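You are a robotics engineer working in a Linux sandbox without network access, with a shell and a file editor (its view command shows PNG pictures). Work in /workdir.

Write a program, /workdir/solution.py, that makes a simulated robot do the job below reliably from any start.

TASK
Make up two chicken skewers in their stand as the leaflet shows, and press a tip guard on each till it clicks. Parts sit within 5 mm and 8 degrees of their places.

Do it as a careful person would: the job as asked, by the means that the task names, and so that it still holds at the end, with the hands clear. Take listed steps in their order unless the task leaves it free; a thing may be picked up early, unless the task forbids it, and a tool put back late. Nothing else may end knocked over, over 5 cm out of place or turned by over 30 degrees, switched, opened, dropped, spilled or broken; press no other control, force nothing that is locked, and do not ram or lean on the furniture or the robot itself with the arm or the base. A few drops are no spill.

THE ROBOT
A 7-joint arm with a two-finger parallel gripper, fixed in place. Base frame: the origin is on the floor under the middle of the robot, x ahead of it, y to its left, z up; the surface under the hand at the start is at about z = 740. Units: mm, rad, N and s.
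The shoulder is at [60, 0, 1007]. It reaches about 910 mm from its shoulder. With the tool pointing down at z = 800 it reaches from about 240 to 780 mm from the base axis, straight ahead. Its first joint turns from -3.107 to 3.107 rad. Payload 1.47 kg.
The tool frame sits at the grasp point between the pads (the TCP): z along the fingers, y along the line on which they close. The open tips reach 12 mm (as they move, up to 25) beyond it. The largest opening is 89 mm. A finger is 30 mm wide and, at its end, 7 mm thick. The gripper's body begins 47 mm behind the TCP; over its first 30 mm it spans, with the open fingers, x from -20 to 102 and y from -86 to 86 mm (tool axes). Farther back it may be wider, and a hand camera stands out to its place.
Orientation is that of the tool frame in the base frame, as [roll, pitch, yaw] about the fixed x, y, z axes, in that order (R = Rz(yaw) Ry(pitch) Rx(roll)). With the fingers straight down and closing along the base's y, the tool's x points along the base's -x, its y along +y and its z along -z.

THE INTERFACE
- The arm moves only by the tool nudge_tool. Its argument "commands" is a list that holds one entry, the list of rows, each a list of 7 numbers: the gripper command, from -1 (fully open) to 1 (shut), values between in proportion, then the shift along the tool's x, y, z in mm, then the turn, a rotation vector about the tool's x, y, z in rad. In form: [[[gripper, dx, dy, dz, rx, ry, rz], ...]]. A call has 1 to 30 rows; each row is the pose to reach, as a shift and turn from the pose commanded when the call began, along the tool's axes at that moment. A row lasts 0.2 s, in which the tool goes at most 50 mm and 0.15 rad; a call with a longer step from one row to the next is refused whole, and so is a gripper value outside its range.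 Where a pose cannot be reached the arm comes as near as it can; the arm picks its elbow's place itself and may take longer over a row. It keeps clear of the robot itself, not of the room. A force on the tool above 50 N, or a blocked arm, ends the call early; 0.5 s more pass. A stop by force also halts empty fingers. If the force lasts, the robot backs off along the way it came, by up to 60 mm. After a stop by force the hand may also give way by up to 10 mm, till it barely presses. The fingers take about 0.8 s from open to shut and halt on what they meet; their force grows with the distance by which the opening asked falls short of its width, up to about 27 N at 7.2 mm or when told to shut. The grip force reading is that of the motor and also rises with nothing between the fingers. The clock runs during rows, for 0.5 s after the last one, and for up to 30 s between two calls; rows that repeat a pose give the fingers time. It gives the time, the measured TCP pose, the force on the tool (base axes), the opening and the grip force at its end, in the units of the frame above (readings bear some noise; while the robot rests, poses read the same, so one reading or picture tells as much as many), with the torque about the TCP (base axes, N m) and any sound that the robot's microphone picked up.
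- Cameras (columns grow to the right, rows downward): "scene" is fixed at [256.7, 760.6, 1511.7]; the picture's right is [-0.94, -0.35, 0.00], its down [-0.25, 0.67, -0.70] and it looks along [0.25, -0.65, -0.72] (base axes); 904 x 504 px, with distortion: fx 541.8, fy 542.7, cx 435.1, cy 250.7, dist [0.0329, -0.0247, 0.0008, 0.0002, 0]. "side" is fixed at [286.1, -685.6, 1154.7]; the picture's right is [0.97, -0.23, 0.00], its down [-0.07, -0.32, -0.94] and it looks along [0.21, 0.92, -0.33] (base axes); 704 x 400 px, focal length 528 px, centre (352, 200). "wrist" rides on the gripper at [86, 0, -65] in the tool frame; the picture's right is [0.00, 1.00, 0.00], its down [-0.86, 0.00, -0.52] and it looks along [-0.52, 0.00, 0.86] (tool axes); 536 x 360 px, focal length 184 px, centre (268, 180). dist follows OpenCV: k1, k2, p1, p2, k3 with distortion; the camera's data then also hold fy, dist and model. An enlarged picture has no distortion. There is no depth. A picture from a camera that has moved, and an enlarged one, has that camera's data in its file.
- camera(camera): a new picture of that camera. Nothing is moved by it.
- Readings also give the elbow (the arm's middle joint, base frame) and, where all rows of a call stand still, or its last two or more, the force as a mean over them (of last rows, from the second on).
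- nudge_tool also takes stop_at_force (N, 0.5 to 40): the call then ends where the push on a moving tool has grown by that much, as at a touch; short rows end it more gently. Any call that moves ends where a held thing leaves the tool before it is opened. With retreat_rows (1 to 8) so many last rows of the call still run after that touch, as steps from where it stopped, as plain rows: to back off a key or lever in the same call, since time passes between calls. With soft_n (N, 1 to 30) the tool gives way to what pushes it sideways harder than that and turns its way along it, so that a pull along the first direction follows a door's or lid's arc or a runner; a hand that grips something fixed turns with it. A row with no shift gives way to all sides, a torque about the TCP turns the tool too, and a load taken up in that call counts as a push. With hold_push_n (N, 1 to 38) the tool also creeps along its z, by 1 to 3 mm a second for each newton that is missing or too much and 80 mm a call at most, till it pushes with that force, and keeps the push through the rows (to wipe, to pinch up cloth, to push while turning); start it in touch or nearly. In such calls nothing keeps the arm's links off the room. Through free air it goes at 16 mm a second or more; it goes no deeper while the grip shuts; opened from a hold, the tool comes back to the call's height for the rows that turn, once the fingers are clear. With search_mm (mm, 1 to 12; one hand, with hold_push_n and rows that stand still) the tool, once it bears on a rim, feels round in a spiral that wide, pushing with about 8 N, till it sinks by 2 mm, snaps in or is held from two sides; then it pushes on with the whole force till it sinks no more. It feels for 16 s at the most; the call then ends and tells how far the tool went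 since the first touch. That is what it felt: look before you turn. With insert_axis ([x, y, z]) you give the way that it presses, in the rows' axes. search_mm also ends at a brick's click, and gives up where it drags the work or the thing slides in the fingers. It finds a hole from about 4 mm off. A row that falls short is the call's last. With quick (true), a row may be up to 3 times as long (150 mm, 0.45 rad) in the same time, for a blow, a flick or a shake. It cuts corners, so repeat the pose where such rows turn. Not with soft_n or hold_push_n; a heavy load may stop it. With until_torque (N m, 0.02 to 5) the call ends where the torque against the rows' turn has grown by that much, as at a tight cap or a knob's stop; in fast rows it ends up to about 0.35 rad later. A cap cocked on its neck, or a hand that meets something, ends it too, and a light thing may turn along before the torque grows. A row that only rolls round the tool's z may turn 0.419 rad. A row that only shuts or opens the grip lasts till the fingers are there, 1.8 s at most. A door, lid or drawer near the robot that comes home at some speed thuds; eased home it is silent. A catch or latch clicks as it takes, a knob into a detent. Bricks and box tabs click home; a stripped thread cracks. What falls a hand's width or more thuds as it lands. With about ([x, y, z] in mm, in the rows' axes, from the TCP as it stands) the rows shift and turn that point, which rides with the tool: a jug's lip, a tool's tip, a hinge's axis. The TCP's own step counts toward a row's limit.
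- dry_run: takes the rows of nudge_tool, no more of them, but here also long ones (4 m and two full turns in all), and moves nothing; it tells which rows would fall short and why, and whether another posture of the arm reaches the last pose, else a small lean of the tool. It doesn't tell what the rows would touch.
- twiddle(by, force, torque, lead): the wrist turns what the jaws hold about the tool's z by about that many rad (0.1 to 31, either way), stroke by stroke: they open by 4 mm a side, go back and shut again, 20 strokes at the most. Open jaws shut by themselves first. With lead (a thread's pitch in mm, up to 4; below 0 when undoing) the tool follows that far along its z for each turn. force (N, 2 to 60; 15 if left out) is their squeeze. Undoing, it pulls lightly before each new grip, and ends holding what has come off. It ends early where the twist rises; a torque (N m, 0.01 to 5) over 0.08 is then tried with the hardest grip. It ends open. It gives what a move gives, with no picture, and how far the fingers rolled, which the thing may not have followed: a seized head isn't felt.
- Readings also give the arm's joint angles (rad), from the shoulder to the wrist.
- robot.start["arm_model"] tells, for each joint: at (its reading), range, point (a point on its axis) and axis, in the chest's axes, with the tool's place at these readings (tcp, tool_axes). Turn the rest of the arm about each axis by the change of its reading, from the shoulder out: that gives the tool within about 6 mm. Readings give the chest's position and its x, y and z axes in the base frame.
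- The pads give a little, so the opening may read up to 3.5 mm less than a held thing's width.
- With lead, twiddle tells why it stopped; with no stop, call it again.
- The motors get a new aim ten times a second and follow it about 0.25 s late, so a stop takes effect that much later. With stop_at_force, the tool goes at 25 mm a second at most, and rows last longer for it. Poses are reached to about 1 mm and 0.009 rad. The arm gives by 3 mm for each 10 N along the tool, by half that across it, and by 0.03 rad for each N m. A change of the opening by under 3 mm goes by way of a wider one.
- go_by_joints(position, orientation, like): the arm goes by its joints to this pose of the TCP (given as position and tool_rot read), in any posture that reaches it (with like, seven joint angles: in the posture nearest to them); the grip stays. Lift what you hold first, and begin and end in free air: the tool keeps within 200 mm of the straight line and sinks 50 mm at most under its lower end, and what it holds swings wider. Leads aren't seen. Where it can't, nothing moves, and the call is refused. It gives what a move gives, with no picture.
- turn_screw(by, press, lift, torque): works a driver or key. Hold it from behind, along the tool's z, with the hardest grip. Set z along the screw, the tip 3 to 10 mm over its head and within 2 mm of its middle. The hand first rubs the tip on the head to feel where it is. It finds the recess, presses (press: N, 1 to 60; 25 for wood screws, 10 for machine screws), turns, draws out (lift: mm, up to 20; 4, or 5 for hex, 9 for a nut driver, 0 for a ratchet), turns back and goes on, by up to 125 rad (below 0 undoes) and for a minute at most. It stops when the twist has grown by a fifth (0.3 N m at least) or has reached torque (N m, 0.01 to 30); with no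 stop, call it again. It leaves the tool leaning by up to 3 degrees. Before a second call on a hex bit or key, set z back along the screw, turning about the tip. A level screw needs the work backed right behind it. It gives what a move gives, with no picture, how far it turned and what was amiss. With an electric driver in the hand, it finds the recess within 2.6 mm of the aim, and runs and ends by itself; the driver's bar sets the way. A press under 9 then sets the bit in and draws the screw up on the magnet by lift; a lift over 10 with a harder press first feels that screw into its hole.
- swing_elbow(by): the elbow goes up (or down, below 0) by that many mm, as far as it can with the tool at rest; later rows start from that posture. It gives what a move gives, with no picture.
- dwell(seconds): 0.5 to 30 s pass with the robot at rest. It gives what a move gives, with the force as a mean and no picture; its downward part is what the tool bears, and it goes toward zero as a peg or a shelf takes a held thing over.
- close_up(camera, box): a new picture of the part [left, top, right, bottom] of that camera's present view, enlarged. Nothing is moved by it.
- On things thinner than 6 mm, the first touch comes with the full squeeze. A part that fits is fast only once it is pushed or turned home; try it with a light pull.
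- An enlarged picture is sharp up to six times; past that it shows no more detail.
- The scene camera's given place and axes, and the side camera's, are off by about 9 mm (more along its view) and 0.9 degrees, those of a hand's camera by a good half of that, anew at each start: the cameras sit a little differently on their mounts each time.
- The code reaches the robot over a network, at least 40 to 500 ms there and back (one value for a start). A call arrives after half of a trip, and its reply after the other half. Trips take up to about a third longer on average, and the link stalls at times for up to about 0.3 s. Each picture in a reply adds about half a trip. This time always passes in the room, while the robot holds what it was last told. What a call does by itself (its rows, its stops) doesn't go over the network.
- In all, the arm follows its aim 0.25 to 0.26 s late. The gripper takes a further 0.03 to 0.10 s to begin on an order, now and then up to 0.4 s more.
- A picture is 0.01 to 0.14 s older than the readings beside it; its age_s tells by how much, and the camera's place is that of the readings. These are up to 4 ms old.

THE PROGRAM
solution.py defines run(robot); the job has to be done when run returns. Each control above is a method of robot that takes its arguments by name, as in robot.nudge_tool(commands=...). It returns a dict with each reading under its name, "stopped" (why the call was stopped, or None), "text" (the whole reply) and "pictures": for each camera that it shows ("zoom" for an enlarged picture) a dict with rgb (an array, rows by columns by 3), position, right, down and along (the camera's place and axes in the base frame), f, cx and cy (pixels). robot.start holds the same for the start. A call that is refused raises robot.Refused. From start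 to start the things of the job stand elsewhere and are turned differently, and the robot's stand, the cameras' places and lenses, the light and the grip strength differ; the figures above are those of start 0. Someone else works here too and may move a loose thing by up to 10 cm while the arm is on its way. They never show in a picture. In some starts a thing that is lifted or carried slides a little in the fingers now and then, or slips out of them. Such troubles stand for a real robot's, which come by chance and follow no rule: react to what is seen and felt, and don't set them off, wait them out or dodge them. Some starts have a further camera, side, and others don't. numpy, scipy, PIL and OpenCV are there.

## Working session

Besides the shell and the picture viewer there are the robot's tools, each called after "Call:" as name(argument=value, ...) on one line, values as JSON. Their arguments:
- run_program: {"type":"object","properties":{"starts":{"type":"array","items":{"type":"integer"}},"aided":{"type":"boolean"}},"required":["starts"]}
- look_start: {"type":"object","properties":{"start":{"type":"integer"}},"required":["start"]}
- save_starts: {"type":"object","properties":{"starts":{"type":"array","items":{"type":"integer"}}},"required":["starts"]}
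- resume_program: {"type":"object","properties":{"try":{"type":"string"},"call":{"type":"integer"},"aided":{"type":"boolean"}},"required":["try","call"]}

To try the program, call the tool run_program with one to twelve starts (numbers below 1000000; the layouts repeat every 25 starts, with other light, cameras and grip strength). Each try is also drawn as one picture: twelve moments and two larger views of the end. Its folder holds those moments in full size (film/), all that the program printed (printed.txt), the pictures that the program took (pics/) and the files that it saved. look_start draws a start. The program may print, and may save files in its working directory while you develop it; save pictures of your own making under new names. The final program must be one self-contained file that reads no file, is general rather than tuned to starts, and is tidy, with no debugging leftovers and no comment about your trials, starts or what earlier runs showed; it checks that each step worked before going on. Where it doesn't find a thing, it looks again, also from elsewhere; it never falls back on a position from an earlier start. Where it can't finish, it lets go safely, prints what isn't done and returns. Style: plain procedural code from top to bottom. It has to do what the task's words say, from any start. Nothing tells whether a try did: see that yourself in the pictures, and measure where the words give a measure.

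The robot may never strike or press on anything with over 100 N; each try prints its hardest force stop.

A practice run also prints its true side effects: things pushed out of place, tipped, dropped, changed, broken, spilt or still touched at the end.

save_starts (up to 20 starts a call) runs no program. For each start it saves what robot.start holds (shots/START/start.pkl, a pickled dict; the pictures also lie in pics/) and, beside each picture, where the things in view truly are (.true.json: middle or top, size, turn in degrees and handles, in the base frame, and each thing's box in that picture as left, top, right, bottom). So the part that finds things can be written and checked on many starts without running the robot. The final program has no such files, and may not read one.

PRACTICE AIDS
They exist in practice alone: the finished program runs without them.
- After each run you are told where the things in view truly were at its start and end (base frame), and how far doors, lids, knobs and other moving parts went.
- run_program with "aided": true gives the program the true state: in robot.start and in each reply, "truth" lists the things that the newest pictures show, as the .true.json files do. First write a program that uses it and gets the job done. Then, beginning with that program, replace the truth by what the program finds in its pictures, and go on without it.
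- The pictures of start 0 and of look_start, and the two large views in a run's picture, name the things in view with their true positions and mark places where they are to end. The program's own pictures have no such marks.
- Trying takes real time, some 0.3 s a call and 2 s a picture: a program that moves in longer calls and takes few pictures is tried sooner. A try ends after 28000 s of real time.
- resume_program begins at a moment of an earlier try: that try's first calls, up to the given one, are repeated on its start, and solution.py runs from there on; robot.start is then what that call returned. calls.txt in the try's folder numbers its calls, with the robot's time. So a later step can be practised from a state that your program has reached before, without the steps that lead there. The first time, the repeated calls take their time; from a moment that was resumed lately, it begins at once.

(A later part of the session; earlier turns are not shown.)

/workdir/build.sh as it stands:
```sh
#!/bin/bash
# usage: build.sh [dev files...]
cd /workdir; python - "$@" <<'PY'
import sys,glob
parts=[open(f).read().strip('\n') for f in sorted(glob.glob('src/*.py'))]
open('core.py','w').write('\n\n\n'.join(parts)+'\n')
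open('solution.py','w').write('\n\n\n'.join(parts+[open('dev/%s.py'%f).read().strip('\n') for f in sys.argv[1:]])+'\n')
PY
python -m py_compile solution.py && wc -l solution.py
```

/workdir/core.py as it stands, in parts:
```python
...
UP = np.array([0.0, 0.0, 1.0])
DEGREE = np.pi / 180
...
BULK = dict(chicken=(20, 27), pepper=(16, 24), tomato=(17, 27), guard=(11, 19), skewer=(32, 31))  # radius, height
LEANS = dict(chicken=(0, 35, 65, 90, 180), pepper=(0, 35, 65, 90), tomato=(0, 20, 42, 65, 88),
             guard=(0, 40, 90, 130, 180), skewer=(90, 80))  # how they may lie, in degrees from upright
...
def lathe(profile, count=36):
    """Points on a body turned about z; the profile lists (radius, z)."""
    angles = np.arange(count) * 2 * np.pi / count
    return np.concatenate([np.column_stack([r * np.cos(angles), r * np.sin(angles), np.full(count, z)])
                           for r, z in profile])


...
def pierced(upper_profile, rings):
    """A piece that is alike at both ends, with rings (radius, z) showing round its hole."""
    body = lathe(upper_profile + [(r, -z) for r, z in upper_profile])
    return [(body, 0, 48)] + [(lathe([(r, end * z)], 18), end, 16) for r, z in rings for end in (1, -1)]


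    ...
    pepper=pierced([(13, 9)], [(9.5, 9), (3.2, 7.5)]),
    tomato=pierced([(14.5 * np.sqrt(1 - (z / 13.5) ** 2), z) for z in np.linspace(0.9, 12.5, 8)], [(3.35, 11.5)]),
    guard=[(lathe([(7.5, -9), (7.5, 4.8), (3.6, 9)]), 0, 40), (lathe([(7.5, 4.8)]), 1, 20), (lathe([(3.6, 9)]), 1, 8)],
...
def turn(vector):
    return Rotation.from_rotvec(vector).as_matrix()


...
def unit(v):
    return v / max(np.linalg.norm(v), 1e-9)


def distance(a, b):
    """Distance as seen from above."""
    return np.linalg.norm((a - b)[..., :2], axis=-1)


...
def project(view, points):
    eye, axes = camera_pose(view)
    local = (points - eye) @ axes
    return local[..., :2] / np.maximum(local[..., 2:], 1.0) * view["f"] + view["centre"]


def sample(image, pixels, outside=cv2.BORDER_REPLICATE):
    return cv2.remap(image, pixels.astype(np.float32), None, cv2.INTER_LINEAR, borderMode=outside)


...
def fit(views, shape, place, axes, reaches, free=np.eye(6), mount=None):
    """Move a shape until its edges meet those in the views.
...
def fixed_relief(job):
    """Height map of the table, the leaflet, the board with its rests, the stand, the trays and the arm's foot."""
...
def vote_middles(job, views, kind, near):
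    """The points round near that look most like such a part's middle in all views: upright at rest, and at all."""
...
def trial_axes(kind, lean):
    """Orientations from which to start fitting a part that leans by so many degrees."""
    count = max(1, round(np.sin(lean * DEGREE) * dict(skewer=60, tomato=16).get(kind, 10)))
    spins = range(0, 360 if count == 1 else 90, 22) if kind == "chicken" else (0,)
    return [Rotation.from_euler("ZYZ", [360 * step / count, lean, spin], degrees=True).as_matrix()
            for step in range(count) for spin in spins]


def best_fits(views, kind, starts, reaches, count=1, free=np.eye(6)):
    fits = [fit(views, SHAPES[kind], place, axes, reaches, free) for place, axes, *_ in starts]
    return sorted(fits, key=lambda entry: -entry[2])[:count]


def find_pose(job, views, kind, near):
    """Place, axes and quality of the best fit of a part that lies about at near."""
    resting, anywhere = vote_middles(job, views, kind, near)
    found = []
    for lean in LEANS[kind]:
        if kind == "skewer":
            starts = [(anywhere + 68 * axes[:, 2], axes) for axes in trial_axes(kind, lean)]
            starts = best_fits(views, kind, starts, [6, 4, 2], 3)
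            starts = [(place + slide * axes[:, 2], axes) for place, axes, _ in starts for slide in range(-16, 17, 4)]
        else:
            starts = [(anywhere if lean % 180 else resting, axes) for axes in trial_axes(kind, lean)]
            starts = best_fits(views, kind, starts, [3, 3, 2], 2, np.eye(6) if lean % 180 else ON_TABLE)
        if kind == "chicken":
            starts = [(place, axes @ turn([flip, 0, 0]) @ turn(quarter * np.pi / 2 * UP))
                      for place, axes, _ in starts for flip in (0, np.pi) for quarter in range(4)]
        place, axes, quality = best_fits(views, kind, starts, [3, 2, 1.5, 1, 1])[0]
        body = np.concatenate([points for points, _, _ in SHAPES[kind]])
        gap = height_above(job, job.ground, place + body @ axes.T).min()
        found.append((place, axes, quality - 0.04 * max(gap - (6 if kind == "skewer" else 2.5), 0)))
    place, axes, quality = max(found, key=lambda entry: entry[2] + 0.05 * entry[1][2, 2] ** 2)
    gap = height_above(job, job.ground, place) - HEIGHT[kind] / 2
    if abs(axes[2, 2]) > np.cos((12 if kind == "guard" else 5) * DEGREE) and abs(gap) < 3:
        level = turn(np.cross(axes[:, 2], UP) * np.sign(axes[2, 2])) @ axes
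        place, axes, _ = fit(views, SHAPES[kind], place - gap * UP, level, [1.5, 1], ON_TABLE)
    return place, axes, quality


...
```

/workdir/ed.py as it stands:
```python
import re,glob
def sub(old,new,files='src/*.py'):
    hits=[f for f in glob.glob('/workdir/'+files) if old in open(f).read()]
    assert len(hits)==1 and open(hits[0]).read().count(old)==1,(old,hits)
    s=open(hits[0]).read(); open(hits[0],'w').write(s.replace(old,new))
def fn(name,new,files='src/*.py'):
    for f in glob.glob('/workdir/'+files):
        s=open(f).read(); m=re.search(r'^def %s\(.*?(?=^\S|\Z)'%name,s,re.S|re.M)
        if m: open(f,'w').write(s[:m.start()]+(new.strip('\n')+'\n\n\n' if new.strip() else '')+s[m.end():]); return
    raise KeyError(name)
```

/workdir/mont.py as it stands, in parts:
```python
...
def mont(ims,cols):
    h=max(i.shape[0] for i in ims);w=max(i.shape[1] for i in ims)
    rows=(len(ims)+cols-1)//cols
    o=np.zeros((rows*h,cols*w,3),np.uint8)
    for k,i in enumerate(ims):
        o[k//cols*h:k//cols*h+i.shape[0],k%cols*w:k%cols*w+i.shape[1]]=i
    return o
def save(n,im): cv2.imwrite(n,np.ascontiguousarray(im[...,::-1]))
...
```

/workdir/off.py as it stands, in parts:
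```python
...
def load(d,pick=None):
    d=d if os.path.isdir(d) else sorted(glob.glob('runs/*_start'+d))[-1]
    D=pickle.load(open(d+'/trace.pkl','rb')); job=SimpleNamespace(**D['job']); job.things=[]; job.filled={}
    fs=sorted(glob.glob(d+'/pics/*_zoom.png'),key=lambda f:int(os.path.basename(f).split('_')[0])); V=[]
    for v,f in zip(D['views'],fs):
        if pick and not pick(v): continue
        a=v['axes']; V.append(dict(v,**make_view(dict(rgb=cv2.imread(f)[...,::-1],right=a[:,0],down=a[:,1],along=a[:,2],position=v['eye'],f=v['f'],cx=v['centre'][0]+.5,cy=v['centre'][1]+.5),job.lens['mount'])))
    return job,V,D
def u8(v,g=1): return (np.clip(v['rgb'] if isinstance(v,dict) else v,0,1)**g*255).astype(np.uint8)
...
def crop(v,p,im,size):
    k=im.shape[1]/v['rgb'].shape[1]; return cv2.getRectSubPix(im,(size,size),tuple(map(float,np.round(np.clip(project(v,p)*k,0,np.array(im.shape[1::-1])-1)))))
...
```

Call:
run_program(starts=[40], aided=true)

```text
start 40: the program ran to its end; ended at 2431 s after 1738 calls; force stops 0; side effects: none; picture: runs/028_start40/film.png
truly, at the start (base frame, mm): steel skewer middle [510.0, 255.0, 771.0], turned -45.0 degrees; chicken cube middle [328.0, 604.0, 766.0], turned 40.0 degrees; green pepper ring middle [336.0, 209.0, 749.0], turned 18.0 degrees; chicken cube middle [180.0, 507.0, 766.0], turned -175.0 degrees; cherry tomato middle [372.0, 546.0, 766.0], turned 126.0 degrees; chicken cube middle [63.0, 524.0, 766.0], turned 120.0 degrees; steel skewer middle [552.0, 213.0, 771.0], turned -45.0 degrees; chicken cube middle [23.0, 577.0, 766.0], turned 1.0 degrees; green pepper ring middle [293.0, 313.0, 763.0], turned -46.0 degrees; chicken cube middle [92.0, 737.0, 770.0], turned -52.0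 degrees; cherry tomato middle [232.0, 445.0, 766.0], turned -41.0 degrees; chicken cube middle [122.0, 583.0, 770.0], turned 57.0 degrees; tip guard middle [175.0, 371.0, 749.0], turned 124.0 degrees; tip guard middle [371.0, 227.0, 763.0], turned -128.0 degrees; steel vegetable tray middle [453.0, 368.0, 760.0], turned -45.0 degrees; skewer stand middle [304.0, 502.0, 771.0], turned -45.0 degrees
truly, at the end (base frame, mm): steel skewer middle [272.0, 534.0, 857.0], turned 127.0 degrees; chicken cube middle [272.0, 535.0, 831.0], turned -135.0 degrees; green pepper ring middle [336.0, 471.0, 852.0], turned 173.0 degrees; chicken cube middle [336.0, 471.0, 831.0], turned -10.0 degrees; cherry tomato middle [272.0, 535.0, 897.0], turned 42.0 degrees; chicken cube middle [336.0, 472.0, 873.0], turned 39.0 degrees; steel skewer middle [336.0, 470.0, 857.0], turned 52.0 degrees; chicken cube middle [336.0, 471.0, 897.0], turned 90.0 degrees; green pepper ring middle [273.0, 535.0, 852.0], turned 147.0 degrees; chicken cube middle [272.0, 535.0, 922.0], turned 55.0 degrees; cherry tomato middle [212.0, 453.0, 768.0], turned 140.0 degrees; chicken cube middle [272.0, 535.0, 873.0], turned 2.0 degrees; tip guard middle [272.0, 534.0, 951.0], turned 48.0 degrees; tip guard middle [336.0, 470.0, 951.0], turned 42.0 degrees; skewer stand middle [304.0, 502.0, 771.0], turned -45.0 degrees; long green board middle [290.0, 488.0, 756.0], turned -45.0 degrees
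GAVE UP the tomato would not go on
Both skewers are made up and both tip guards have clicked.
```

```bash
cd /workdir; cat > rep2.py <<'E'
"""short report of drop tests"""
import sys,glob,re
for d in sorted(sum([glob.glob('runs/'+a+'*') for a in sys.argv[1:]],[])):
    print('==',d); on=False; out=[]; tries=0
    for l in open(d+'/trace.txt'):
        if 'TEST DROP' in l: on=True; out=[l.split()[-1]+':']; tries=0
        if not on: continue
        if l.startswith('NEWPLACE (') and len(out)==1: m=re.search(r'([\d.]+)\) \S+ (\d+)',l); out.append('z%s t%s'%m.groups())
        m=re.match(r'pose \w+ \[(\d+).*tilt(\d+) q(\S+) TRUTH \w+ d\[(.*)\] yaw\S+ tilt(\d+)',l)
        if m: e=sum(float(x)**2 for x in m[4].split())**.5; out.append('P%s(t%s/%s q%s e%.0f)'%(m[1],m[2],m[5],m[3],e) if e<30 else 'p(q%s)'%m[3])
        if l.startswith('plan NONE'): out.append('none')
        elif l.startswith('plan'): out.append('plan'+re.search(r'tilt(\S+)',l)[1])
        if 'slide_home' in l and 'stopped' in l: tries+=1
        for k in ('PICK_FAILED','SET_DOWN','NOT_SEATED','survey','HELD_FAILED'):
            if l.startswith(k) and len(out)>2: out.append(k[:6])
        if l.startswith('SLIDE_FAILED'): out.append(l.strip()[:20])
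        if l.startswith('SEATED') or 'GAVE UP' in l: print(' ',' '.join(out)[:600],'| OK' if l[:2]=='SE' else '| LOST','touches',tries); on=False
E
python rep2.py 028
```

```text
== runs/028_start40
  skewer: z764.0 t95 P49(t95/95 q0.50 e2) P52(t95/95 q0.55 e1) plan65 | OK touches 0
  pepper: z763.0 t0 P119(t0/0 q0.61 e1) plan-30 | OK touches 0
  pepper: z749.0 t0 P153(t0/0 q0.74 e1) plan-30 | OK touches 0
  chicken: z772.0 t90 P187(t92/90 q0.47 e1) plan78 | OK touches 0
  tomato: z766.0 t0 P231(t0/0 q0.70 e2) plan-0 | OK touches 1
  tomato: z768.0 t117 P265(t8/117 q0.57 e1) plan10 SLIDE_FAILED SET_DO survey P293(t9/117 q0.55 e1) plan10 SLIDE_FAILED SET_DO survey P321(t8/117 q0.53 e1) plan10 SLIDE_FAILED SET_DO survey P349(t8/117 q0.50 e0) plan10 HELD_F HELD_F SLIDE_FAILED SET_DO survey P377(t8/117 q0.55 e1) plan-15 SLIDE_FAILED SET_DO survey P405(t8/117 q0.55 e1) plan10 SLIDE_FAILED SET_DO survey P433(t8/117 q0.55 e1) plan-15 SLIDE_FAILED SET_DO survey P461(t9/117 q0.56 e2) plan-15 SLIDE_FAILED SET_DO survey P489(t8/117 q0.56 e1) plan-15 SLIDE_FAILED SET_DO SLIDE_FAILED GAVE UP | LOST touches 90
  guard: z761.0 t90 P548(t0/0 q0.37 e1) plan-0 | OK touches 0
  guard: z761.0 t90 P584(t87/90 q0.45 e1) plan90 | OK touches 0
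```

```bash
cd /workdir && cat > t42.py <<'E'
from off import *
ims=[]
for d,ns in (('028_start40',(265,266,267,349,350,351)),('021_start120',(138,139,140)),('028_start40',(231,232,233))):
    job,V,D=load('runs/'+d,lambda v:v['n'] in ns)
    ims+=[cv2.resize(crop(v,v['target']+5*UP,u8(v),130),None,fx=2,fy=2,interpolation=cv2.INTER_CUBIC) for v in V]
save('v/a.png',mont(ims,6))
E
python t42.py
```

```text
(no output)
```

View /workdir/v/a.png

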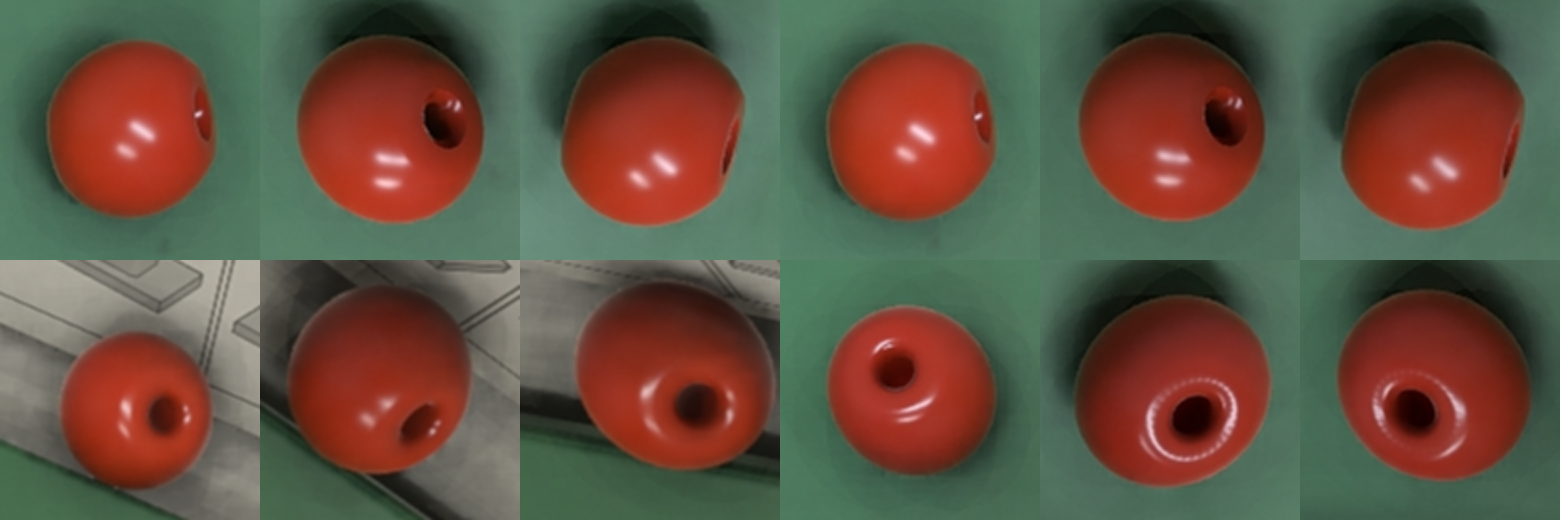

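```bash
cd /workdir && cat > t43.py <<'E'
from off import *
S=[]
for d,n,leans in (('028_start40',265,(65,)),('028_start40',349,(65,)),('027_start39',200,(88,)),('021_start120',138,(42,)),('028_start40',231,(0,)),('020_start106',109,(0,))):
    job,V,D=load('runs/'+d,lambda v:n<=v['n']<n+3); job.ground=fixed_relief(job)
    c=vote_middles(job,V,'tomato',V[0]['target'])[1]
    p,R,q=best_fits(V,'tomato',best_fits(V,'tomato',[(c,a) for a in trial_axes('tomato',leans[0])],[3,3,2],3),[3,2,1.5,1,1])[0]; print(d,n,p,R[:,2],round(q,2)); S.append((V,p,R))
out=[]
for Rr,H,pw,zc,hz in product((14.2,14.5,14.8),(13.5,14,14.5,15),(2,2.2),(12.2,12.6,13),(11.5,12)):
    sh=pierced([(Rr*(1-(z/H)**pw)**(1/pw),z) for z in np.linspace(.9,zc,8)],[(3.35,hz)])
    qs=[fit(V,sh,p,R,[1.5,1,1])[2] for V,p,R in S]; out.append((np.mean(qs),Rr,H,pw,zc,hz,np.round(qs,2)))
for o in sorted(out,key=lambda o:-o[0])[:10]: print(o)
E
python t43.py
```

```text
028_start40 265 [207.   454.18 767.79] [ 0.56 -0.18  0.81] 0.51
028_start40 349 [208.61 452.42 767.38] [ 0.54 -0.29  0.79] 0.44
027_start39 200 [545.01 199.15 768.24] [ 0.48 -0.87  0.11] 0.35
021_start120 138 [612.42 264.73 757.04] [-0.13 -0.59  0.8 ] 0.69
028_start40 231 [368.53 553.15 766.84] [-0.02 -0.05  1.  ] 0.7
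020_start106 109 [ 569.25 -110.5   767.06] [0.02 0.02 1.  ] 0.72
(np.float64(0.6334827831254572), 14.5, 14.5, 2, 12.6, 11.5, array([0.57, 0.46, 0.5 , 0.76, 0.72, 0.79]))
(np.float64(0.632966908883352), 14.5, 14.5, 2, 13, 11.5, array([0.57, 0.46, 0.49, 0.77, 0.72, 0.79]))
(np.float64(0.6315069828504613), 14.5, 14.5, 2, 12.2, 11.5, array([0.58, 0.46, 0.47, 0.76, 0.72, 0.79]))
(np.float64(0.6286470111049849), 14.5, 13.5, 2.2, 12.2, 11.5, array([0.6 , 0.47, 0.44, 0.73, 0.71, 0.81]))
(np.float64(0.6284272534665639), 14.5, 13.5, 2.2, 12.6, 11.5, array([0.6 , 0.47, 0.44, 0.73, 0.71, 0.81]))
(np.float64(0.6284260170653713), 14.5, 13.5, 2.2, 13, 11.5, array([0.6 , 0.47, 0.44, 0.73, 0.71, 0.81]))
(np.float64(0.6270524062431297), 14.5, 15, 2, 13, 11.5, array([0.56, 0.43, 0.48, 0.76, 0.72, 0.81]))
(np.float64(0.6266197337304958), 14.5, 15, 2, 12.6, 11.5, array([0.56, 0.43, 0.49, 0.76, 0.72, 0.81]))
(np.float64(0.6257797229743295), 14.5, 15, 2, 12.2, 11.5, array([0.55, 0.43, 0.48, 0.76, 0.72, 0.8 ]))
(np.float64(0.620541662697094), 14.5, 14, 2.2, 13, 11.5, array([0.56, 0.44, 0.48, 0.72, 0.71, 0.81]))
```

```bash
cd /workdir && python - <<'E'
from ed import *
sub('''    tomato=pierced([(14.5 * np.sqrt(1 - (z / 13.5) ** 2), z) for z in np.linspace(0.9, 12.5, 8)], [(3.35, 11.5)]),''',
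'''    tomato=pierced([(np.sqrt(14.5 ** 2 - z ** 2), z) for z in np.linspace(0.9, 12.5, 8)], [(3.35, 11.5)]),''')
sub('''tomato=(0, 20, 42, 65, 88),''','''tomato=(0, 60),''')
sub('''dict(skewer=60, tomato=16).get(kind, 10)))''','''(60 if kind == "skewer" else 10)))''')
sub('''def find_pose(job''','''def hole_axes(views, place):
    """The orientation of a tomato that puts its hole where the views show a dark spot in the red."""
    trials = np.array([turn([x, y, 0]) for x, y in product(np.arange(-15, 16) * 6 * DEGREE, repeat=2)])
    darkness = 0
    for view, end in product(views, (11.5, -11.5)):
        rings = [place + lathe([(radius, end)]) @ trials.transpose(0, 2, 1) for radius in (1.5, 5.5)]
        hole, flesh = (np.median(sample(view["rgb"], project(view, ring))[..., 0], 1) for ring in rings)
        facing = np.sign(end) * trials[:, :, 2] @ unit(view["eye"] - place)
        darkness += np.maximum(facing - 0.2, 0) * (flesh - hole)
    return trials[darkness.argmax()]


def find_pose(job''')
sub('''        place, axes, quality = best_fits(views, kind, starts, [3, 2, 1.5, 1, 1])[0]
''','''        elif kind == "tomato":
            starts = [(place, hole_axes(views, place)) for place, _, _ in starts]
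        place, axes, quality = best_fits(views, kind, starts, [3, 2] * (kind != "tomato") + [1.5, 1, 1])[0]
''')
E
./build.sh trace full drop
cat > t44.py <<'E'
"""re-run find_pose on all logged poses of a kind"""
from off import *
import re
kind=sys.argv[1]; R_=[]
for d in sorted(glob.glob('runs/02[0-9]*')+glob.glob('runs/03*'))[int(sys.argv[2])::2]:
    for l in open(d+'/trace.txt'):
        m=re.match(r'pose %s \[(.*?)\] \[(.*?)\] tilt(\d+) q(\S+) TRUTH \w+ d\[(.*)\] yaw\S+ tilt(\d+)'%kind,l)
        if not m: continue
        ns=eval('['+m[1]+']'); tr=np.array(m[2].split(),float)+np.array(m[5].split(),float)
        job,V,D=load(d,lambda v:v['n'] in ns); job.ground=fixed_relief(job)
        if distance(tr,V[0]['target'])>30: continue
        t=time.time(); p,R,q=find_pose(job,V,kind,V[0]['target']); tilt=np.degrees(np.arccos(np.clip(R[2,2],-1,1))); tt=int(m[6])
        if kind!='guard': tilt,tt=min(tilt,180-tilt),min(tt,180-tt)
        R_.append((q,np.linalg.norm(p-tr),abs(tilt-tt),time.time()-t))
        if tt>5 or abs(tilt-tt)>3: print(d[5:],ns[0],'tilt %.0f/%d q%.2f'%(tilt,tt,q),(tr-p).round(1))
print(len(R_),np.min(R_,0),np.median(R_,0),np.max(R_,0))
E
(python t44.py tomato 0 & python t44.py tomato 1; wait)
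```

```text
1262 solution.py
020_start106 109 tilt 0/4 q0.79 [0.6 0.5 0.6]
021_start120 138 tilt 39/40 q0.77 [1.6 0.1 0.1]
021_start120 152 tilt 38/40 q0.79 [ 1.4  0.2 -0.1]
021_start120 168 tilt 38/40 q0.74 [ 1.4  0.  -0.2]
021_start120 184 tilt 39/40 q0.78 [ 1.3 -0.1  0.5]
021_start120 200 tilt 39/40 q0.78 [1.3 0.2 0. ]
38 [0.63 0.56 0.   0.22] [0.77 1.36 0.   0.24] [0.88 1.84 4.   0.37]
027_start39 200 tilt 80/81 q0.46 [0.7 0.3 0.1]
028_start40 265 tilt 62/63 q0.72 [-0.1 -1.1 -0. ]
028_start40 293 tilt 63/63 q0.70 [ 0.4 -0.4  0.3]
028_start40 321 tilt 62/63 q0.56 [ 0.3 -1.1  0.2]
028_start40 349 tilt 63/63 q0.61 [ 0.3 -0.2 -0.1]
028_start40 377 tilt 63/63 q0.67 [ 0.3 -0.5  0.1]
028_start40 405 tilt 61/63 q0.61 [-0.3 -0.8  0.1]
028_start40 433 tilt 63/63 q0.65 [-0.2 -0.4  0. ]
028_start40 461 tilt 64/63 q0.69 [ 0.1 -1.5 -0.4]
028_start40 489 tilt 62/63 q0.71 [ 0.3 -0.9  0. ]
42 [0.46 0.4  0.   0.22] [0.75 1.04 0.   0.24] [0.91 2.36 1.62 0.38]
```

Call:
run_program(starts=[26,27,29,30,31,33,34,35], aided=true)

```text
start 26: the program ran to its end; ended at 2033 s after 1260 calls; force stops 0; side effects: skewer chicken12 on the floor; picture: runs/029_start26/film.png
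truly, at the start (base frame, mm): steel skewer middle [474.0, 291.0, 771.0], turned -45.0 degrees; chicken cube middle [303.0, 643.0, 766.0], turned -67.0 degrees; green pepper ring middle [515.0, 442.0, 763.0], turned 85.0 degrees; chicken cube middle [58.0, 522.0, 766.0], turned 131.0 degrees; cherry tomato middle [342.0, 569.0, 766.0], turned -169.0 degrees; chicken cube middle [-15.0, 605.0, 766.0], turned 172.0 degrees; steel skewer middle [517.0, 248.0, 771.0], turned -45.0 degrees; chicken cube middle [176.0, 354.0, 755.0], turned -139.0 degrees; green pepper ring middle [389.0, 512.0, 763.0], turned 65.0 degrees; chicken cube middle [57.0, 772.0, 770.0], turned -52.0 degrees; cherry tomato middle [273.0, 376.0, 766.0], turned 123.0 degrees; chicken cube middle [112.0, 616.0, 770.0], turned 108.0 degrees; tip guard middle [462.0, 496.0, 763.0], turned -22.0 degrees; tip guard middle [208.0, 460.0, 763.0], turned -60.0 degrees; steel vegetable tray middle [417.0, 403.0, 760.0], turned -45.0 degrees; skewer stand middle [269.0, 537.0, 771.0], turned -45.0 degrees
truly, at the end (base frame, mm): steel skewer middle [237.0, 569.0, 857.0], turned -59.0 degrees; chicken cube middle [238.0, 569.0, 922.0], turned 55.0 degrees; green pepper ring middle [300.0, 507.0, 852.0], turned 148.0 degrees; chicken cube middle [238.0, 570.0, 831.0], turned -45.0 degrees; cherry tomato middle [332.0, 541.0, 768.0], turned -125.0 degrees; chicken cube middle [300.0, 507.0, 873.0], turned 40.0 degrees; steel skewer middle [301.0, 506.0, 857.0], turned 47.0 degrees; chicken cube middle [300.0, 505.0, 831.0], turned -8.0 degrees; green pepper ring middle [238.0, 570.0, 852.0], turned -43.0 degrees; chicken cube middle [-86.0, 252.0, 15.0], turned 78.0 degrees; cherry tomato middle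 [238.0, 570.0, 897.0], turned 138.0 degrees; chicken cube middle [236.0, 569.0, 873.0], turned 5.0 degrees; tip guard middle [237.0, 569.0, 951.0], turned -67.0 degrees; tip guard middle [301.0, 506.0, 951.0], turned 1.0 degrees; steel vegetable tray middle [417.0, 403.0, 760.0], turned -45.0 degrees; skewer stand middle [269.0, 537.0, 771.0], turned -45.0 degrees
GAVE UP no tomato was found that the hand can take
GAVE UP no chicken was found that the hand can take
Both skewers are made up and both tip guards have clicked.

start 27: the program ran to its end; ended at 1717 s after 1264 calls; force stops 0; side effects: skewer chicken14 on the floor; picture: runs/029_start27/film.png
truly, at the start (base frame, mm): steel skewer middle [441.0, -30.0, 771.0], turned -90.0 degrees; chicken cube middle [450.0, 452.0, 770.0], turned 171.0 degrees; green pepper ring middle [307.0, 155.0, 763.0], turned -40.0 degrees; chicken cube middle [542.0, 246.0, 766.0], turned -118.0 degrees; cherry tomato middle [313.0, 233.0, 766.0], turned 86.0 degrees; chicken cube middle [335.0, 366.0, 766.0], turned -34.0 degrees; steel skewer middle [441.0, -90.0, 771.0], turned -90.0 degrees; chicken cube middle [558.0, 357.0, 766.0], turned -53.0 degrees; green pepper ring middle [583.0, 94.0, 763.0], turned -137.0 degrees; chicken cube middle [334.0, 441.0, 766.0], turned 24.0 degrees; cherry tomato middle [368.0, 311.0, 766.0], turned -84.0 degrees; chicken cube middle [302.0, 517.0, 766.0], turned -151.0 degrees; tip guard middle [410.0, 285.0, 763.0], turned 9.0 degrees; tip guard middle [561.0, 193.0, 763.0], turned -107.0 degrees; steel vegetable tray middle [480.0, 90.0, 760.0], turned -90.0 degrees; skewer stand middle [470.0, 290.0, 771.0], turned -90.0 degrees
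truly, at the end (base frame, mm): steel skewer middle [470.0, 335.0, 857.0], turned 31.0 degrees; chicken cube middle [470.0, 336.0, 873.0], turned -39.0 degrees; green pepper ring middle [470.0, 245.0, 852.0], turned -67.0 degrees; chicken cube middle [471.0, 336.0, 831.0], turned -88.0 degrees; cherry tomato middle [470.0, 336.0, 897.0], turned -51.0 degrees; chicken cube middle [470.0, 246.0, 873.0], turned -5.0 degrees; steel skewer middle [470.0, 245.0, 857.0], turned -15.0 degrees; chicken cube middle [470.0, 246.0, 831.0], turned -54.0 degrees; green pepper ring middle [471.0, 336.0, 852.0], turned 173.0 degrees; chicken cube middle [470.0, 336.0, 922.0], turned 10.0 degrees; cherry tomato middle [470.0, 246.0, 897.0], turned 139.0 degrees; chicken cube middle [-18.0, 269.0, 12.0], turned 96.0 degrees; tip guard middle [415.0, 237.0, 761.0], turned 1.0 degrees; tip guard middle [470.0, 335.0, 951.0], turned -120.0 degrees
GAVE UP no chicken was found that the hand can take
GAVE UP no guard was found that the hand can take
Both skewers are made up and both tip guards have clicked.

start 29: the program ran to its end; ended at 2235 s after 1520 calls; force stops 0; side effects: none; picture: runs/029_start29/film.png
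truly, at the start (base frame, mm): steel skewer middle [441.0, -130.0, 771.0], turned -90.0 degrees; chicken cube middle [324.0, 101.0, 766.0], turned -136.0 degrees; green pepper ring middle [559.0, 137.0, 763.0], turned -35.0 degrees; chicken cube middle [500.0, 373.0, 770.0], turned -56.0 degrees; cherry tomato middle [389.0, 108.0, 766.0], turned -38.0 degrees; chicken cube middle [351.0, 211.0, 766.0], turned -8.0 degrees; steel skewer middle [441.0, -190.0, 771.0], turned -90.0 degrees; chicken cube middle [356.0, 161.0, 766.0], turned 10.0 degrees; green pepper ring middle [281.0, -233.0, 752.0], turned -88.0 degrees; chicken cube middle [553.0, 215.0, 766.0], turned 39.0 degrees; cherry tomato middle [286.0, 202.0, 752.0], turned 163.0 degrees; chicken cube middle [314.0, 361.0, 766.0], turned 113.0 degrees; tip guard middle [375.0, 265.0, 763.0], turned -37.0 degrees; tip guard middle [282.0, -2.0, 749.0], turned 51.0 degrees; steel vegetable tray middle [480.0, -10.0, 760.0], turned -90.0 degrees; skewer stand middle [470.0, 190.0, 771.0], turned -90.0 degrees
truly, at the end (base frame, mm): steel skewer middle [470.0, 235.0, 857.0], turned 164.0 degrees; chicken cube middle [471.0, 234.0, 922.0], turned 6.0 degrees; green pepper ring middle [471.0, 234.0, 852.0], turned 116.0 degrees; chicken cube middle [471.0, 235.0, 873.0], turned -42.0 degrees; cherry tomato middle [471.0, 235.0, 897.0], turned 131.0 degrees; chicken cube middle [471.0, 145.0, 855.0], turned -5.0 degrees; steel skewer middle [470.0, 145.0, 857.0], turned -45.0 degrees; chicken cube middle [471.0, 145.0, 831.0], turned -56.0 degrees; green pepper ring middle [187.0, 109.0, 58.0], turned 84.0 degrees; chicken cube middle [471.0, 234.0, 831.0], turned -92.0 degrees; cherry tomato middle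 [176.0, 396.0, 14.0], turned 133.0 degrees; chicken cube middle [470.0, 144.0, 879.0], turned 46.0 degrees; tip guard middle [462.0, 247.0, 943.0], turned -7.0 degrees; tip guard middle [470.0, 235.0, 951.0], turned -9.0 degrees
GAVE UP no pepper was found that the hand can take
GAVE UP no tomato was found that the hand can take
GAVE UP no guard was found that the hand can take
Both skewers are made up and both tip guards have clicked.

start 30: the program ran to its end; ended at 317 s after 233 calls; force stops 1, the hardest at 67 N; side effects: none; picture: runs/029_start30/film.png
truly, at the start (base frame, mm): steel skewer middle [591.0, -80.0, 771.0], turned -90.0 degrees; chicken cube middle [711.0, 201.0, 766.0], turned 158.0 degrees; green pepper ring middle [528.0, -217.0, 749.0], turned 64.0 degrees; chicken cube middle [551.0, 353.0, 766.0], turned -71.0 degrees; cherry tomato middle [508.0, 85.0, 766.0], turned 10.0 degrees; chicken cube middle [484.0, 411.0, 766.0], turned 35.0 degrees; steel skewer middle [591.0, -140.0, 771.0], turned -90.0 degrees; chicken cube middle [700.0, 336.0, 766.0], turned 47.0 degrees; green pepper ring middle [494.0, 191.0, 763.0], turned -61.0 degrees; chicken cube middle [467.0, 499.0, 766.0], turned 107.0 degrees; cherry tomato middle [501.0, 302.0, 766.0], turned 125.0 degrees; chicken cube middle [475.0, 596.0, 766.0], turned -50.0 degrees; tip guard middle [428.0, -49.0, 749.0], turned 146.0 degrees; tip guard middle [471.0, -21.0, 763.0], turned -22.0 degrees; steel vegetable tray middle [630.0, 40.0, 760.0], turned -90.0 degrees; skewer stand middle [620.0, 240.0, 771.0], turned -90.0 degrees
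truly, at the end (base frame, mm): steel skewer middle [620.0, 285.0, 857.0], turned -25.0 degrees; chicken cube middle [711.0, 201.0, 766.0], turned 158.0 degrees; green pepper ring middle [528.0, -217.0, 749.0], turned 64.0 degrees; chicken cube middle [551.0, 353.0, 766.0], turned -71.0 degrees; cherry tomato middle [508.0, 85.0, 766.0], turned 10.0 degrees; chicken cube middle [484.0, 411.0, 766.0], turned 35.0 degrees; steel skewer middle [624.0, -139.0, 771.0], turned -91.0 degrees; chicken cube middle [700.0, 336.0, 766.0], turned 47.0 degrees; green pepper ring middle [494.0, 191.0, 763.0], turned -61.0 degrees; chicken cube middle [467.0, 499.0, 766.0], turned 107.0 degrees; cherry tomato middle [501.0, 302.0, 766.0], turned 125.0 degrees; chicken cube middle [475.0, 596.0, 766.0], turned -50.0 degrees; tip guard middle [428.0, -49.0, 749.0], turned 146.0 degrees; tip guard middle [471.0, -21.0, 763.0], turned -22.0 degrees; steel meat tray middle [600.0, 490.0, 760.0], turned -90.0 degrees
GAVE UP no skewer was found that the hand can take
Stopped: no skewer was found that the hand can take.
Not done: skewer (left), skewer (right), chicken (left), chicken (right), pepper (left), pepper (right), chicken (left), chicken (right), tomato (left), tomato (right), chicken (left), chicken (right), guard (left), guard (right)

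start 31: the program ran to its end; ended at 5011 s after 19177 calls; force stops 0; side effects: none; picture: runs/029_start31/film.png
truly, at the start (base frame, mm): steel skewer middle [441.0, -230.0, 771.0], turned -90.0 degrees; chicken cube middle [382.0, 128.0, 766.0], turned 161.0 degrees; green pepper ring middle [374.0, 24.0, 763.0], turned 69.0 degrees; chicken cube middle [306.0, 342.0, 766.0], turned 151.0 degrees; cherry tomato middle [570.0, -230.0, 766.0], turned 112.0 degrees; chicken cube middle [569.0, 113.0, 766.0], turned -57.0 degrees; steel skewer middle [441.0, -290.0, 771.0], turned -90.0 degrees; chicken cube middle [495.0, 210.0, 766.0], turned 179.0 degrees; green pepper ring middle [388.0, -112.0, 763.0], turned -79.0 degrees; chicken cube middle [394.0, 210.0, 766.0], turned 90.0 degrees; cherry tomato middle [570.0, -110.0, 767.0], turned 104.0 degrees; chicken cube middle [318.0, 283.0, 766.0], turned -44.0 degrees; tip guard middle [302.0, -196.0, 763.0], turned -103.0 degrees; tip guard middle [285.0, -137.0, 749.0], turned -55.0 degrees; skewer stand middle [470.0, 90.0, 771.0], turned -90.0 degrees; long green board middle [450.0, 90.0, 756.0], turned -90.0 degrees
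truly, at the end (base frame, mm): steel skewer middle [470.0, 135.0, 857.0], turned 27.0 degrees; chicken cube middle [470.0, 136.0, 873.0], turned -40.0 degrees; green pepper ring middle [470.0, 46.0, 852.0], turned -66.0 degrees; chicken cube middle [306.0, 342.0, 766.0], turned 151.0 degrees; cherry tomato middle [570.0, -230.0, 766.0], turned 112.0 degrees; chicken cube middle [470.0, 136.0, 831.0], turned -89.0 degrees; steel skewer middle [470.0, 45.0, 857.0], turned -10.0 degrees; chicken cube middle [469.0, 45.0, 831.0], turned 124.0 degrees; green pepper ring middle [470.0, 136.0, 852.0], turned -168.0 degrees; chicken cube middle [420.0, -293.0, 766.0], turned 80.0 degrees; cherry tomato middle [570.0, -110.0, 766.0], turned 104.0 degrees; chicken cube middle [319.0, 284.0, 766.0], turned -44.0 degrees; tip guard middle [302.0, -196.0, 763.0], turned -103.0 degrees; tip guard middle [285.0, -137.0, 749.0], turned -55.0 degrees; steel meat tray middle [450.0, 340.0, 760.0], turned -90.0 degrees; skewer stand middle [470.0, 90.0, 771.0], turned -90.0 degrees
GAVE UP the chicken would not go on
GAVE UP no tomato was found that the hand can take
GAVE UP no tomato was found that the hand can take
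GAVE UP no chicken was found that the hand can take
GAVE UP no chicken was found that the hand can take
GAVE UP no guard was found that the hand can take
GAVE UP no guard was found that the hand can take
Both skewers are made up and both tip guards have clicked.

start 33: the program ran to its end; ended at 1820 s after 1023 calls; force stops 0; side effects: skewer tip0 on the floor; picture: runs/029_start33/film.png
truly, at the start (base frame, mm): steel skewer middle [510.0, 255.0, 771.0], turned -45.0 degrees; chicken cube middle [410.0, 553.0, 766.0], turned 168.0 degrees; green pepper ring middle [268.0, 424.0, 763.0], turned 133.0 degrees; chicken cube middle [278.0, 617.0, 766.0], turned -137.0 degrees; cherry tomato middle [501.0, 478.0, 766.0], turned -46.0 degrees; chicken cube middle [8.0, 597.0, 766.0], turned 169.0 degrees; steel skewer middle [552.0, 213.0, 771.0], turned -45.0 degrees; chicken cube middle [90.0, 521.0, 766.0], turned -28.0 degrees; green pepper ring middle [378.0, 306.0, 763.0], turned -151.0 degrees; chicken cube middle [92.0, 737.0, 770.0], turned -52.0 degrees; cherry tomato middle [247.0, 347.0, 766.0], turned 60.0 degrees; chicken cube middle [136.0, 499.0, 766.0], turned -65.0 degrees; tip guard middle [380.0, 157.0, 749.0], turned 129.0 degrees; tip guard middle [175.0, 479.0, 763.0], turned -137.0 degrees; steel vegetable tray middle [453.0, 368.0, 760.0], turned -45.0 degrees; skewer stand middle [304.0, 502.0, 771.0], turned -45.0 degrees
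truly, at the end (base frame, mm): steel skewer middle [272.0, 534.0, 857.0], turned -30.0 degrees; chicken cube middle [271.0, 534.0, 831.0], turned -45.0 degrees; green pepper ring middle [273.0, 534.0, 852.0], turned -98.0 degrees; chicken cube middle [272.0, 534.0, 873.0], turned 1.0 degrees; cherry tomato middle [336.0, 470.0, 897.0], turned -24.0 degrees; chicken cube middle [335.0, 470.0, 922.0], turned 90.0 degrees; steel skewer middle [336.0, 471.0, 857.0], turned 51.0 degrees; chicken cube middle [335.0, 472.0, 831.0], turned -100.0 degrees; green pepper ring middle [336.0, 471.0, 852.0], turned -60.0 degrees; chicken cube middle [273.0, 534.0, 922.0], turned 54.0 degrees; cherry tomato middle [271.0, 533.0, 897.0], turned -103.0 degrees; chicken cube middle [336.0, 471.0, 873.0], turned 40.0 degrees; tip guard middle [456.0, 64.0, 7.0], turned -138.0 degrees; tip guard middle [272.0, 534.0, 951.0], turned 19.0 degrees; steel meat tray middle [113.0, 665.0, 760.0], turned -45.0 degrees
GAVE UP no guard was found that the hand can take
Both skewers are made up and both tip guards have clicked.

start 34: the program ran to its end; ended at 1591 s after 1234 calls; force stops 0; side effects: skewer tomato03 is still touched; picture: runs/029_start34/film.png
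truly, at the start (base frame, mm): steel skewer middle [441.0, -80.0, 771.0], turned -90.0 degrees; chicken cube middle [576.0, 293.0, 766.0], turned 81.0 degrees; green pepper ring middle [449.0, -198.0, 763.0], turned -137.0 degrees; chicken cube middle [372.0, 81.0, 766.0], turned 150.0 degrees; cherry tomato middle [367.0, 2.0, 766.0], turned -155.0 degrees; chicken cube middle [397.0, 319.0, 766.0], turned -67.0 degrees; steel skewer middle [441.0, -140.0, 771.0], turned -90.0 degrees; chicken cube middle [383.0, 246.0, 766.0], turned 154.0 degrees; green pepper ring middle [350.0, 176.0, 763.0], turned -148.0 degrees; chicken cube middle [328.0, 565.0, 766.0], turned -40.0 degrees; cherry tomato middle [398.0, 176.0, 766.0], turned 179.0 degrees; chicken cube middle [307.0, 459.0, 766.0], turned -130.0 degrees; tip guard middle [284.0, -13.0, 749.0], turned 45.0 degrees; tip guard middle [328.0, 218.0, 763.0], turned 153.0 degrees; steel vegetable tray middle [480.0, 40.0, 760.0], turned -90.0 degrees
truly, at the end (base frame, mm): steel skewer middle [470.0, 285.0, 857.0], turned 31.0 degrees; chicken cube middle [469.0, 285.0, 831.0], turned 90.0 degrees; green pepper ring middle [471.0, 194.0, 852.0], turned 53.0 degrees; chicken cube middle [471.0, 194.0, 873.0], turned -5.0 degrees; cherry tomato middle [152.0, 58.0, 59.0], turned -136.0 degrees; chicken cube middle [469.0, 285.0, 873.0], turned -40.0 degrees; steel skewer middle [470.0, 195.0, 857.0], turned -7.0 degrees; chicken cube middle [471.0, 194.0, 831.0], turned -56.0 degrees; green pepper ring middle [469.0, 284.0, 852.0], turned 152.0 degrees; chicken cube middle [469.0, 194.0, 897.0], turned 45.0 degrees; cherry tomato middle [470.0, 286.0, 897.0], turned 180.0 degrees; chicken cube middle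 [470.0, 284.0, 922.0], turned 10.0 degrees; tip guard middle [195.0, 80.0, 53.0], turned 7.0 degrees; tip guard middle [470.0, 285.0, 951.0], turned -97.0 degrees
GAVE UP no tomato was found that the hand can take
GAVE UP no guard was found that the hand can take
Both skewers are made up and both tip guards have clicked.

start 35: the program ran to its end; ended at 2184 s after 1885 calls; force stops 0; side effects: skewer pepper01 on the floor; skewer tomato13 on the floor; picture: runs/029_start35/film.png
truly, at the start (base frame, mm): steel skewer middle [441.0, -230.0, 771.0], turned -90.0 degrees; chicken cube middle [569.0, 57.0, 766.0], turned 67.0 degrees; green pepper ring middle [407.0, -375.0, 752.0], turned -7.0 degrees; chicken cube middle [368.0, 31.0, 766.0], turned 164.0 degrees; cherry tomato middle [471.0, -94.0, 770.0], turned -166.0 degrees; chicken cube middle [312.0, 65.0, 766.0], turned -47.0 degrees; steel skewer middle [441.0, -290.0, 771.0], turned -90.0 degrees; chicken cube middle [391.0, 135.0, 766.0], turned -115.0 degrees; green pepper ring middle [362.0, -152.0, 763.0], turned 132.0 degrees; chicken cube middle [486.0, 406.0, 770.0], turned -97.0 degrees; cherry tomato middle [305.0, -79.0, 766.0], turned -12.0 degrees; chicken cube middle [315.0, 177.0, 766.0], turned 175.0 degrees; tip guard middle [287.0, -1.0, 749.0], turned 162.0 degrees; tip guard middle [366.0, -33.0, 763.0], turned -93.0 degrees; steel vegetable tray middle [480.0, -110.0, 760.0], turned -90.0 degrees
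truly, at the end (base frame, mm): steel skewer middle [470.0, 135.0, 857.0], turned -140.0 degrees; chicken cube middle [469.0, 136.0, 831.0], turned -91.0 degrees; green pepper ring middle [536.0, -889.0, 12.0], turned 88.0 degrees; chicken cube middle [470.0, 136.0, 873.0], turned -40.0 degrees; cherry tomato middle [469.0, 135.0, 897.0], turned -168.0 degrees; chicken cube middle [470.0, 45.0, 855.0], turned -5.0 degrees; steel skewer middle [470.0, 45.0, 857.0], turned -7.0 degrees; chicken cube middle [471.0, 46.0, 831.0], turned -55.0 degrees; green pepper ring middle [469.0, 134.0, 852.0], turned 103.0 degrees; chicken cube middle [470.0, 46.0, 879.0], turned 45.0 degrees; cherry tomato middle [53.0, -350.0, 14.0], turned -66.0 degrees; chicken cube middle [469.0, 135.0, 922.0], turned 10.0 degrees; tip guard middle [470.0, 135.0, 951.0], turned -77.0 degrees; tip guard middle [290.0, 156.0, 747.0], turned 153.0 degrees
GAVE UP no pepper was found that the hand can take
GAVE UP no tomato was found that the hand can take
GAVE UP no guard was found that the hand can take
Both skewers are made up and both tip guards have clicked.
```

```bash
cd /workdir; python rep2.py 029 | sed 's/ p(q[-0-9.]*)/ ./g' | cut -c1-330
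```

```text
== runs/029_start26
  pepper: z763.0 t0 P114(t0/0 q0.70 e1) plan-30 | OK touches 0
  pepper: P148(t0/0 q0.65 e1) plan-30 | OK touches 0
  chicken: z770.0 t0 P181(t0/0 q0.62 e1) plan32 | OK touches 0
  tomato: z768.0 t99 P248(t80/99 q0.66 e1) plan45 P252(t0/0 q0.86 e1) plan-0 | OK touches 0
  tomato: z768.0 t99 P286(t80/99 q0.64 e1) none none none none none none none none none none none none none survey P302(t80/99 q0.66 e1) none none none none none none none none none none none none none survey P318(t100/99 q0.61 e1) none none none none none none none none none none none none none survey P334(t81/99 q0.60 e1) none
  guard: z763.0 t0 P408(t0/0 q0.67 e0) plan-0 HELD_F HELD_F HELD_F HELD_F HELD_F HELD_F HELD_F HELD_F HELD_F HELD_F SLIDE_FAILED SET_DO P424(t0/0 q0.64 e1) plan-0 | OK touches 3
  guard: z761.0 t90 P464(t89/90 q0.47 e1) plan90 . . . . | OK touches 1
== runs/029_start27
  skewer: z771.0 t90 P63(t90/90 q0.62 e2) P66(t90/90 q0.57 e2) plan78 | OK touches 0
  pepper: z763.0 t0 P120(t0/0 q0.74 e1) plan-30 | OK touches 0
  pepper: z763.0 t0 P154(t0/0 q0.67 e1) plan-30 NOT_SE survey P178(t0/0 q0.71 e2) plan-30 | OK touches 0
  tomato: z768.0 t99 P232(t79/99 q0.53 e1) plan78 P236(t0/0 q0.82 e1) plan-0 | OK touches 0
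  tomato: z768.0 t136 P270(t44/136 q0.77 e2) plan-30 | OK touches 0
  chicken: z12.0 t0 SLIDE_FAILED GAVE UP | LOST touches 0
  guard: z763.0 t0 P374(t0/0 q0.63 e1) plan-0 | OK touches 0
  guard: z761.0 t90 P408(t139/90 q0.27 e2) none none none none . none none none survey P439(t88/90 q0.50 e1) none none none none none none none survey P459(t93/90 q0.47 e1) none none none none none none none survey P479(t95/90 q0.43 e1) none none none none . . . . . none none none SLIDE_FAILED GAVE UP | LOST touches 0
== runs/029_start29
  skewer: z771.0 t90 P50(t90/90 q0.56 e1) P53(t90/90 q0.50 e1) plan65 | OK touches 0
  skewer: z773.0 t89 P90(t89/89 q0.57 e1) P93(t89/89 q0.45 e1) plan78 | OK touches 0
  pepper: z763.0 t0 P147(t0/0 q0.69 e2) plan-30 | OK touches 0
  pepper: z58.0 t90 SLIDE_FAILED GAVE UP | LOST touches 0
  chicken: z766.0 t0 P241(t0/0 q0.57 e1) plan32 | OK touches 0
  tomato: z768.0 t81 P285(t79/81 q0.66 e2) plan45 | OK touches 0
  tomato: z14.0 t81 SLIDE_FAILED GAVE UP | LOST touches 0
  guard: z761.0 t90 P399(t29/90 q0.39 e1) plan25 NOT_SE P417(t0/0 q0.27 e1) plan-0 SLIDE_FAILED SET_DO P435(t0/0 q0.29 e1) plan-0 | OK touches 16
== runs/029_start30
== runs/029_start31
  chicken: z772.0 t71 P83(t71/71 q0.51 e2) plan65 | OK touches 0
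  pepper: z763.0 t180 P117(t0/0 q0.71 e1) plan-30 | OK touches 0
  pepper: z763.0 t180 P175(t0/180 q0.67 e2) plan-30 | OK touches 0
  chicken: z772.0 t90 P219(t89/90 q0.45 e2) none none plan-57 SET_DO P226(t0/0 q0.70 e2) plan32 SET_DO SLIDE_FAILED GAVE UP | LOST touches 0
== runs/029_start33
  pepper: z766.0 t90 P111(t89/90 q0.40 e1) plan-57 | OK touches 0
  pepper: z763.0 t0 P145(t0/0 q0.67 e1) plan-30 | OK touches 0
  tomato: z754.0 t125 P199(t56/125 q0.49 e1) plan78 P203(t0/0 q0.84 e1) plan-0 | OK touches 0
  tomato: P237(t61/122 q0.54 e1) plan65 | OK touches 0
  guard: z761.0 t90 P290(t88/90 q0.44 e2) plan90 | OK touches 0
  guard: z7.0 t90 . . survey . survey survey SLIDE_FAILED GAVE UP | LOST touches 0
== runs/029_start34
  pepper: z763.0 t0 P98(t0/0 q0.56 e2) plan-30 | OK touches 0
  pepper: z752.0 t90 P132(t91/90 q0.35 e1) plan65 | OK touches 6
  tomato: z768.0 t81 P192(t99/81 q0.70 e1) plan-57 | OK touches 0
  tomato: z60.0 t14 SLIDE_FAILED GAVE UP | LOST touches 0
  guard: z763.0 t0 P306(t0/0 q0.53 e2) plan-0 | OK touches 0
  guard: z53.0 t90 . . . . survey . . . . . . . . survey survey . . . . . SLIDE_FAILED GAVE UP | LOST touches 0
== runs/029_start35
  pepper: z763.0 t0 P93(t0/0 q0.68 e1) plan-30 | OK touches 0
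  pepper: z12.0 t90 SLIDE_FAILED GAVE UP | LOST touches 0
  tomato: z14.0 t99 P207(t0/0 q0.75 e1) plan-0 | OK touches 0
  chicken: P277(t0/0 q0.66 e1) plan-0 | OK touches 0
  guard: z761.0 t90 P345(t40/90 q0.35 e2) plan-30 NOT_SE survey P371(t0/89 q0.12 e1) P375(t0/0 q0.32 e1) plan10 | OK touches 0
```

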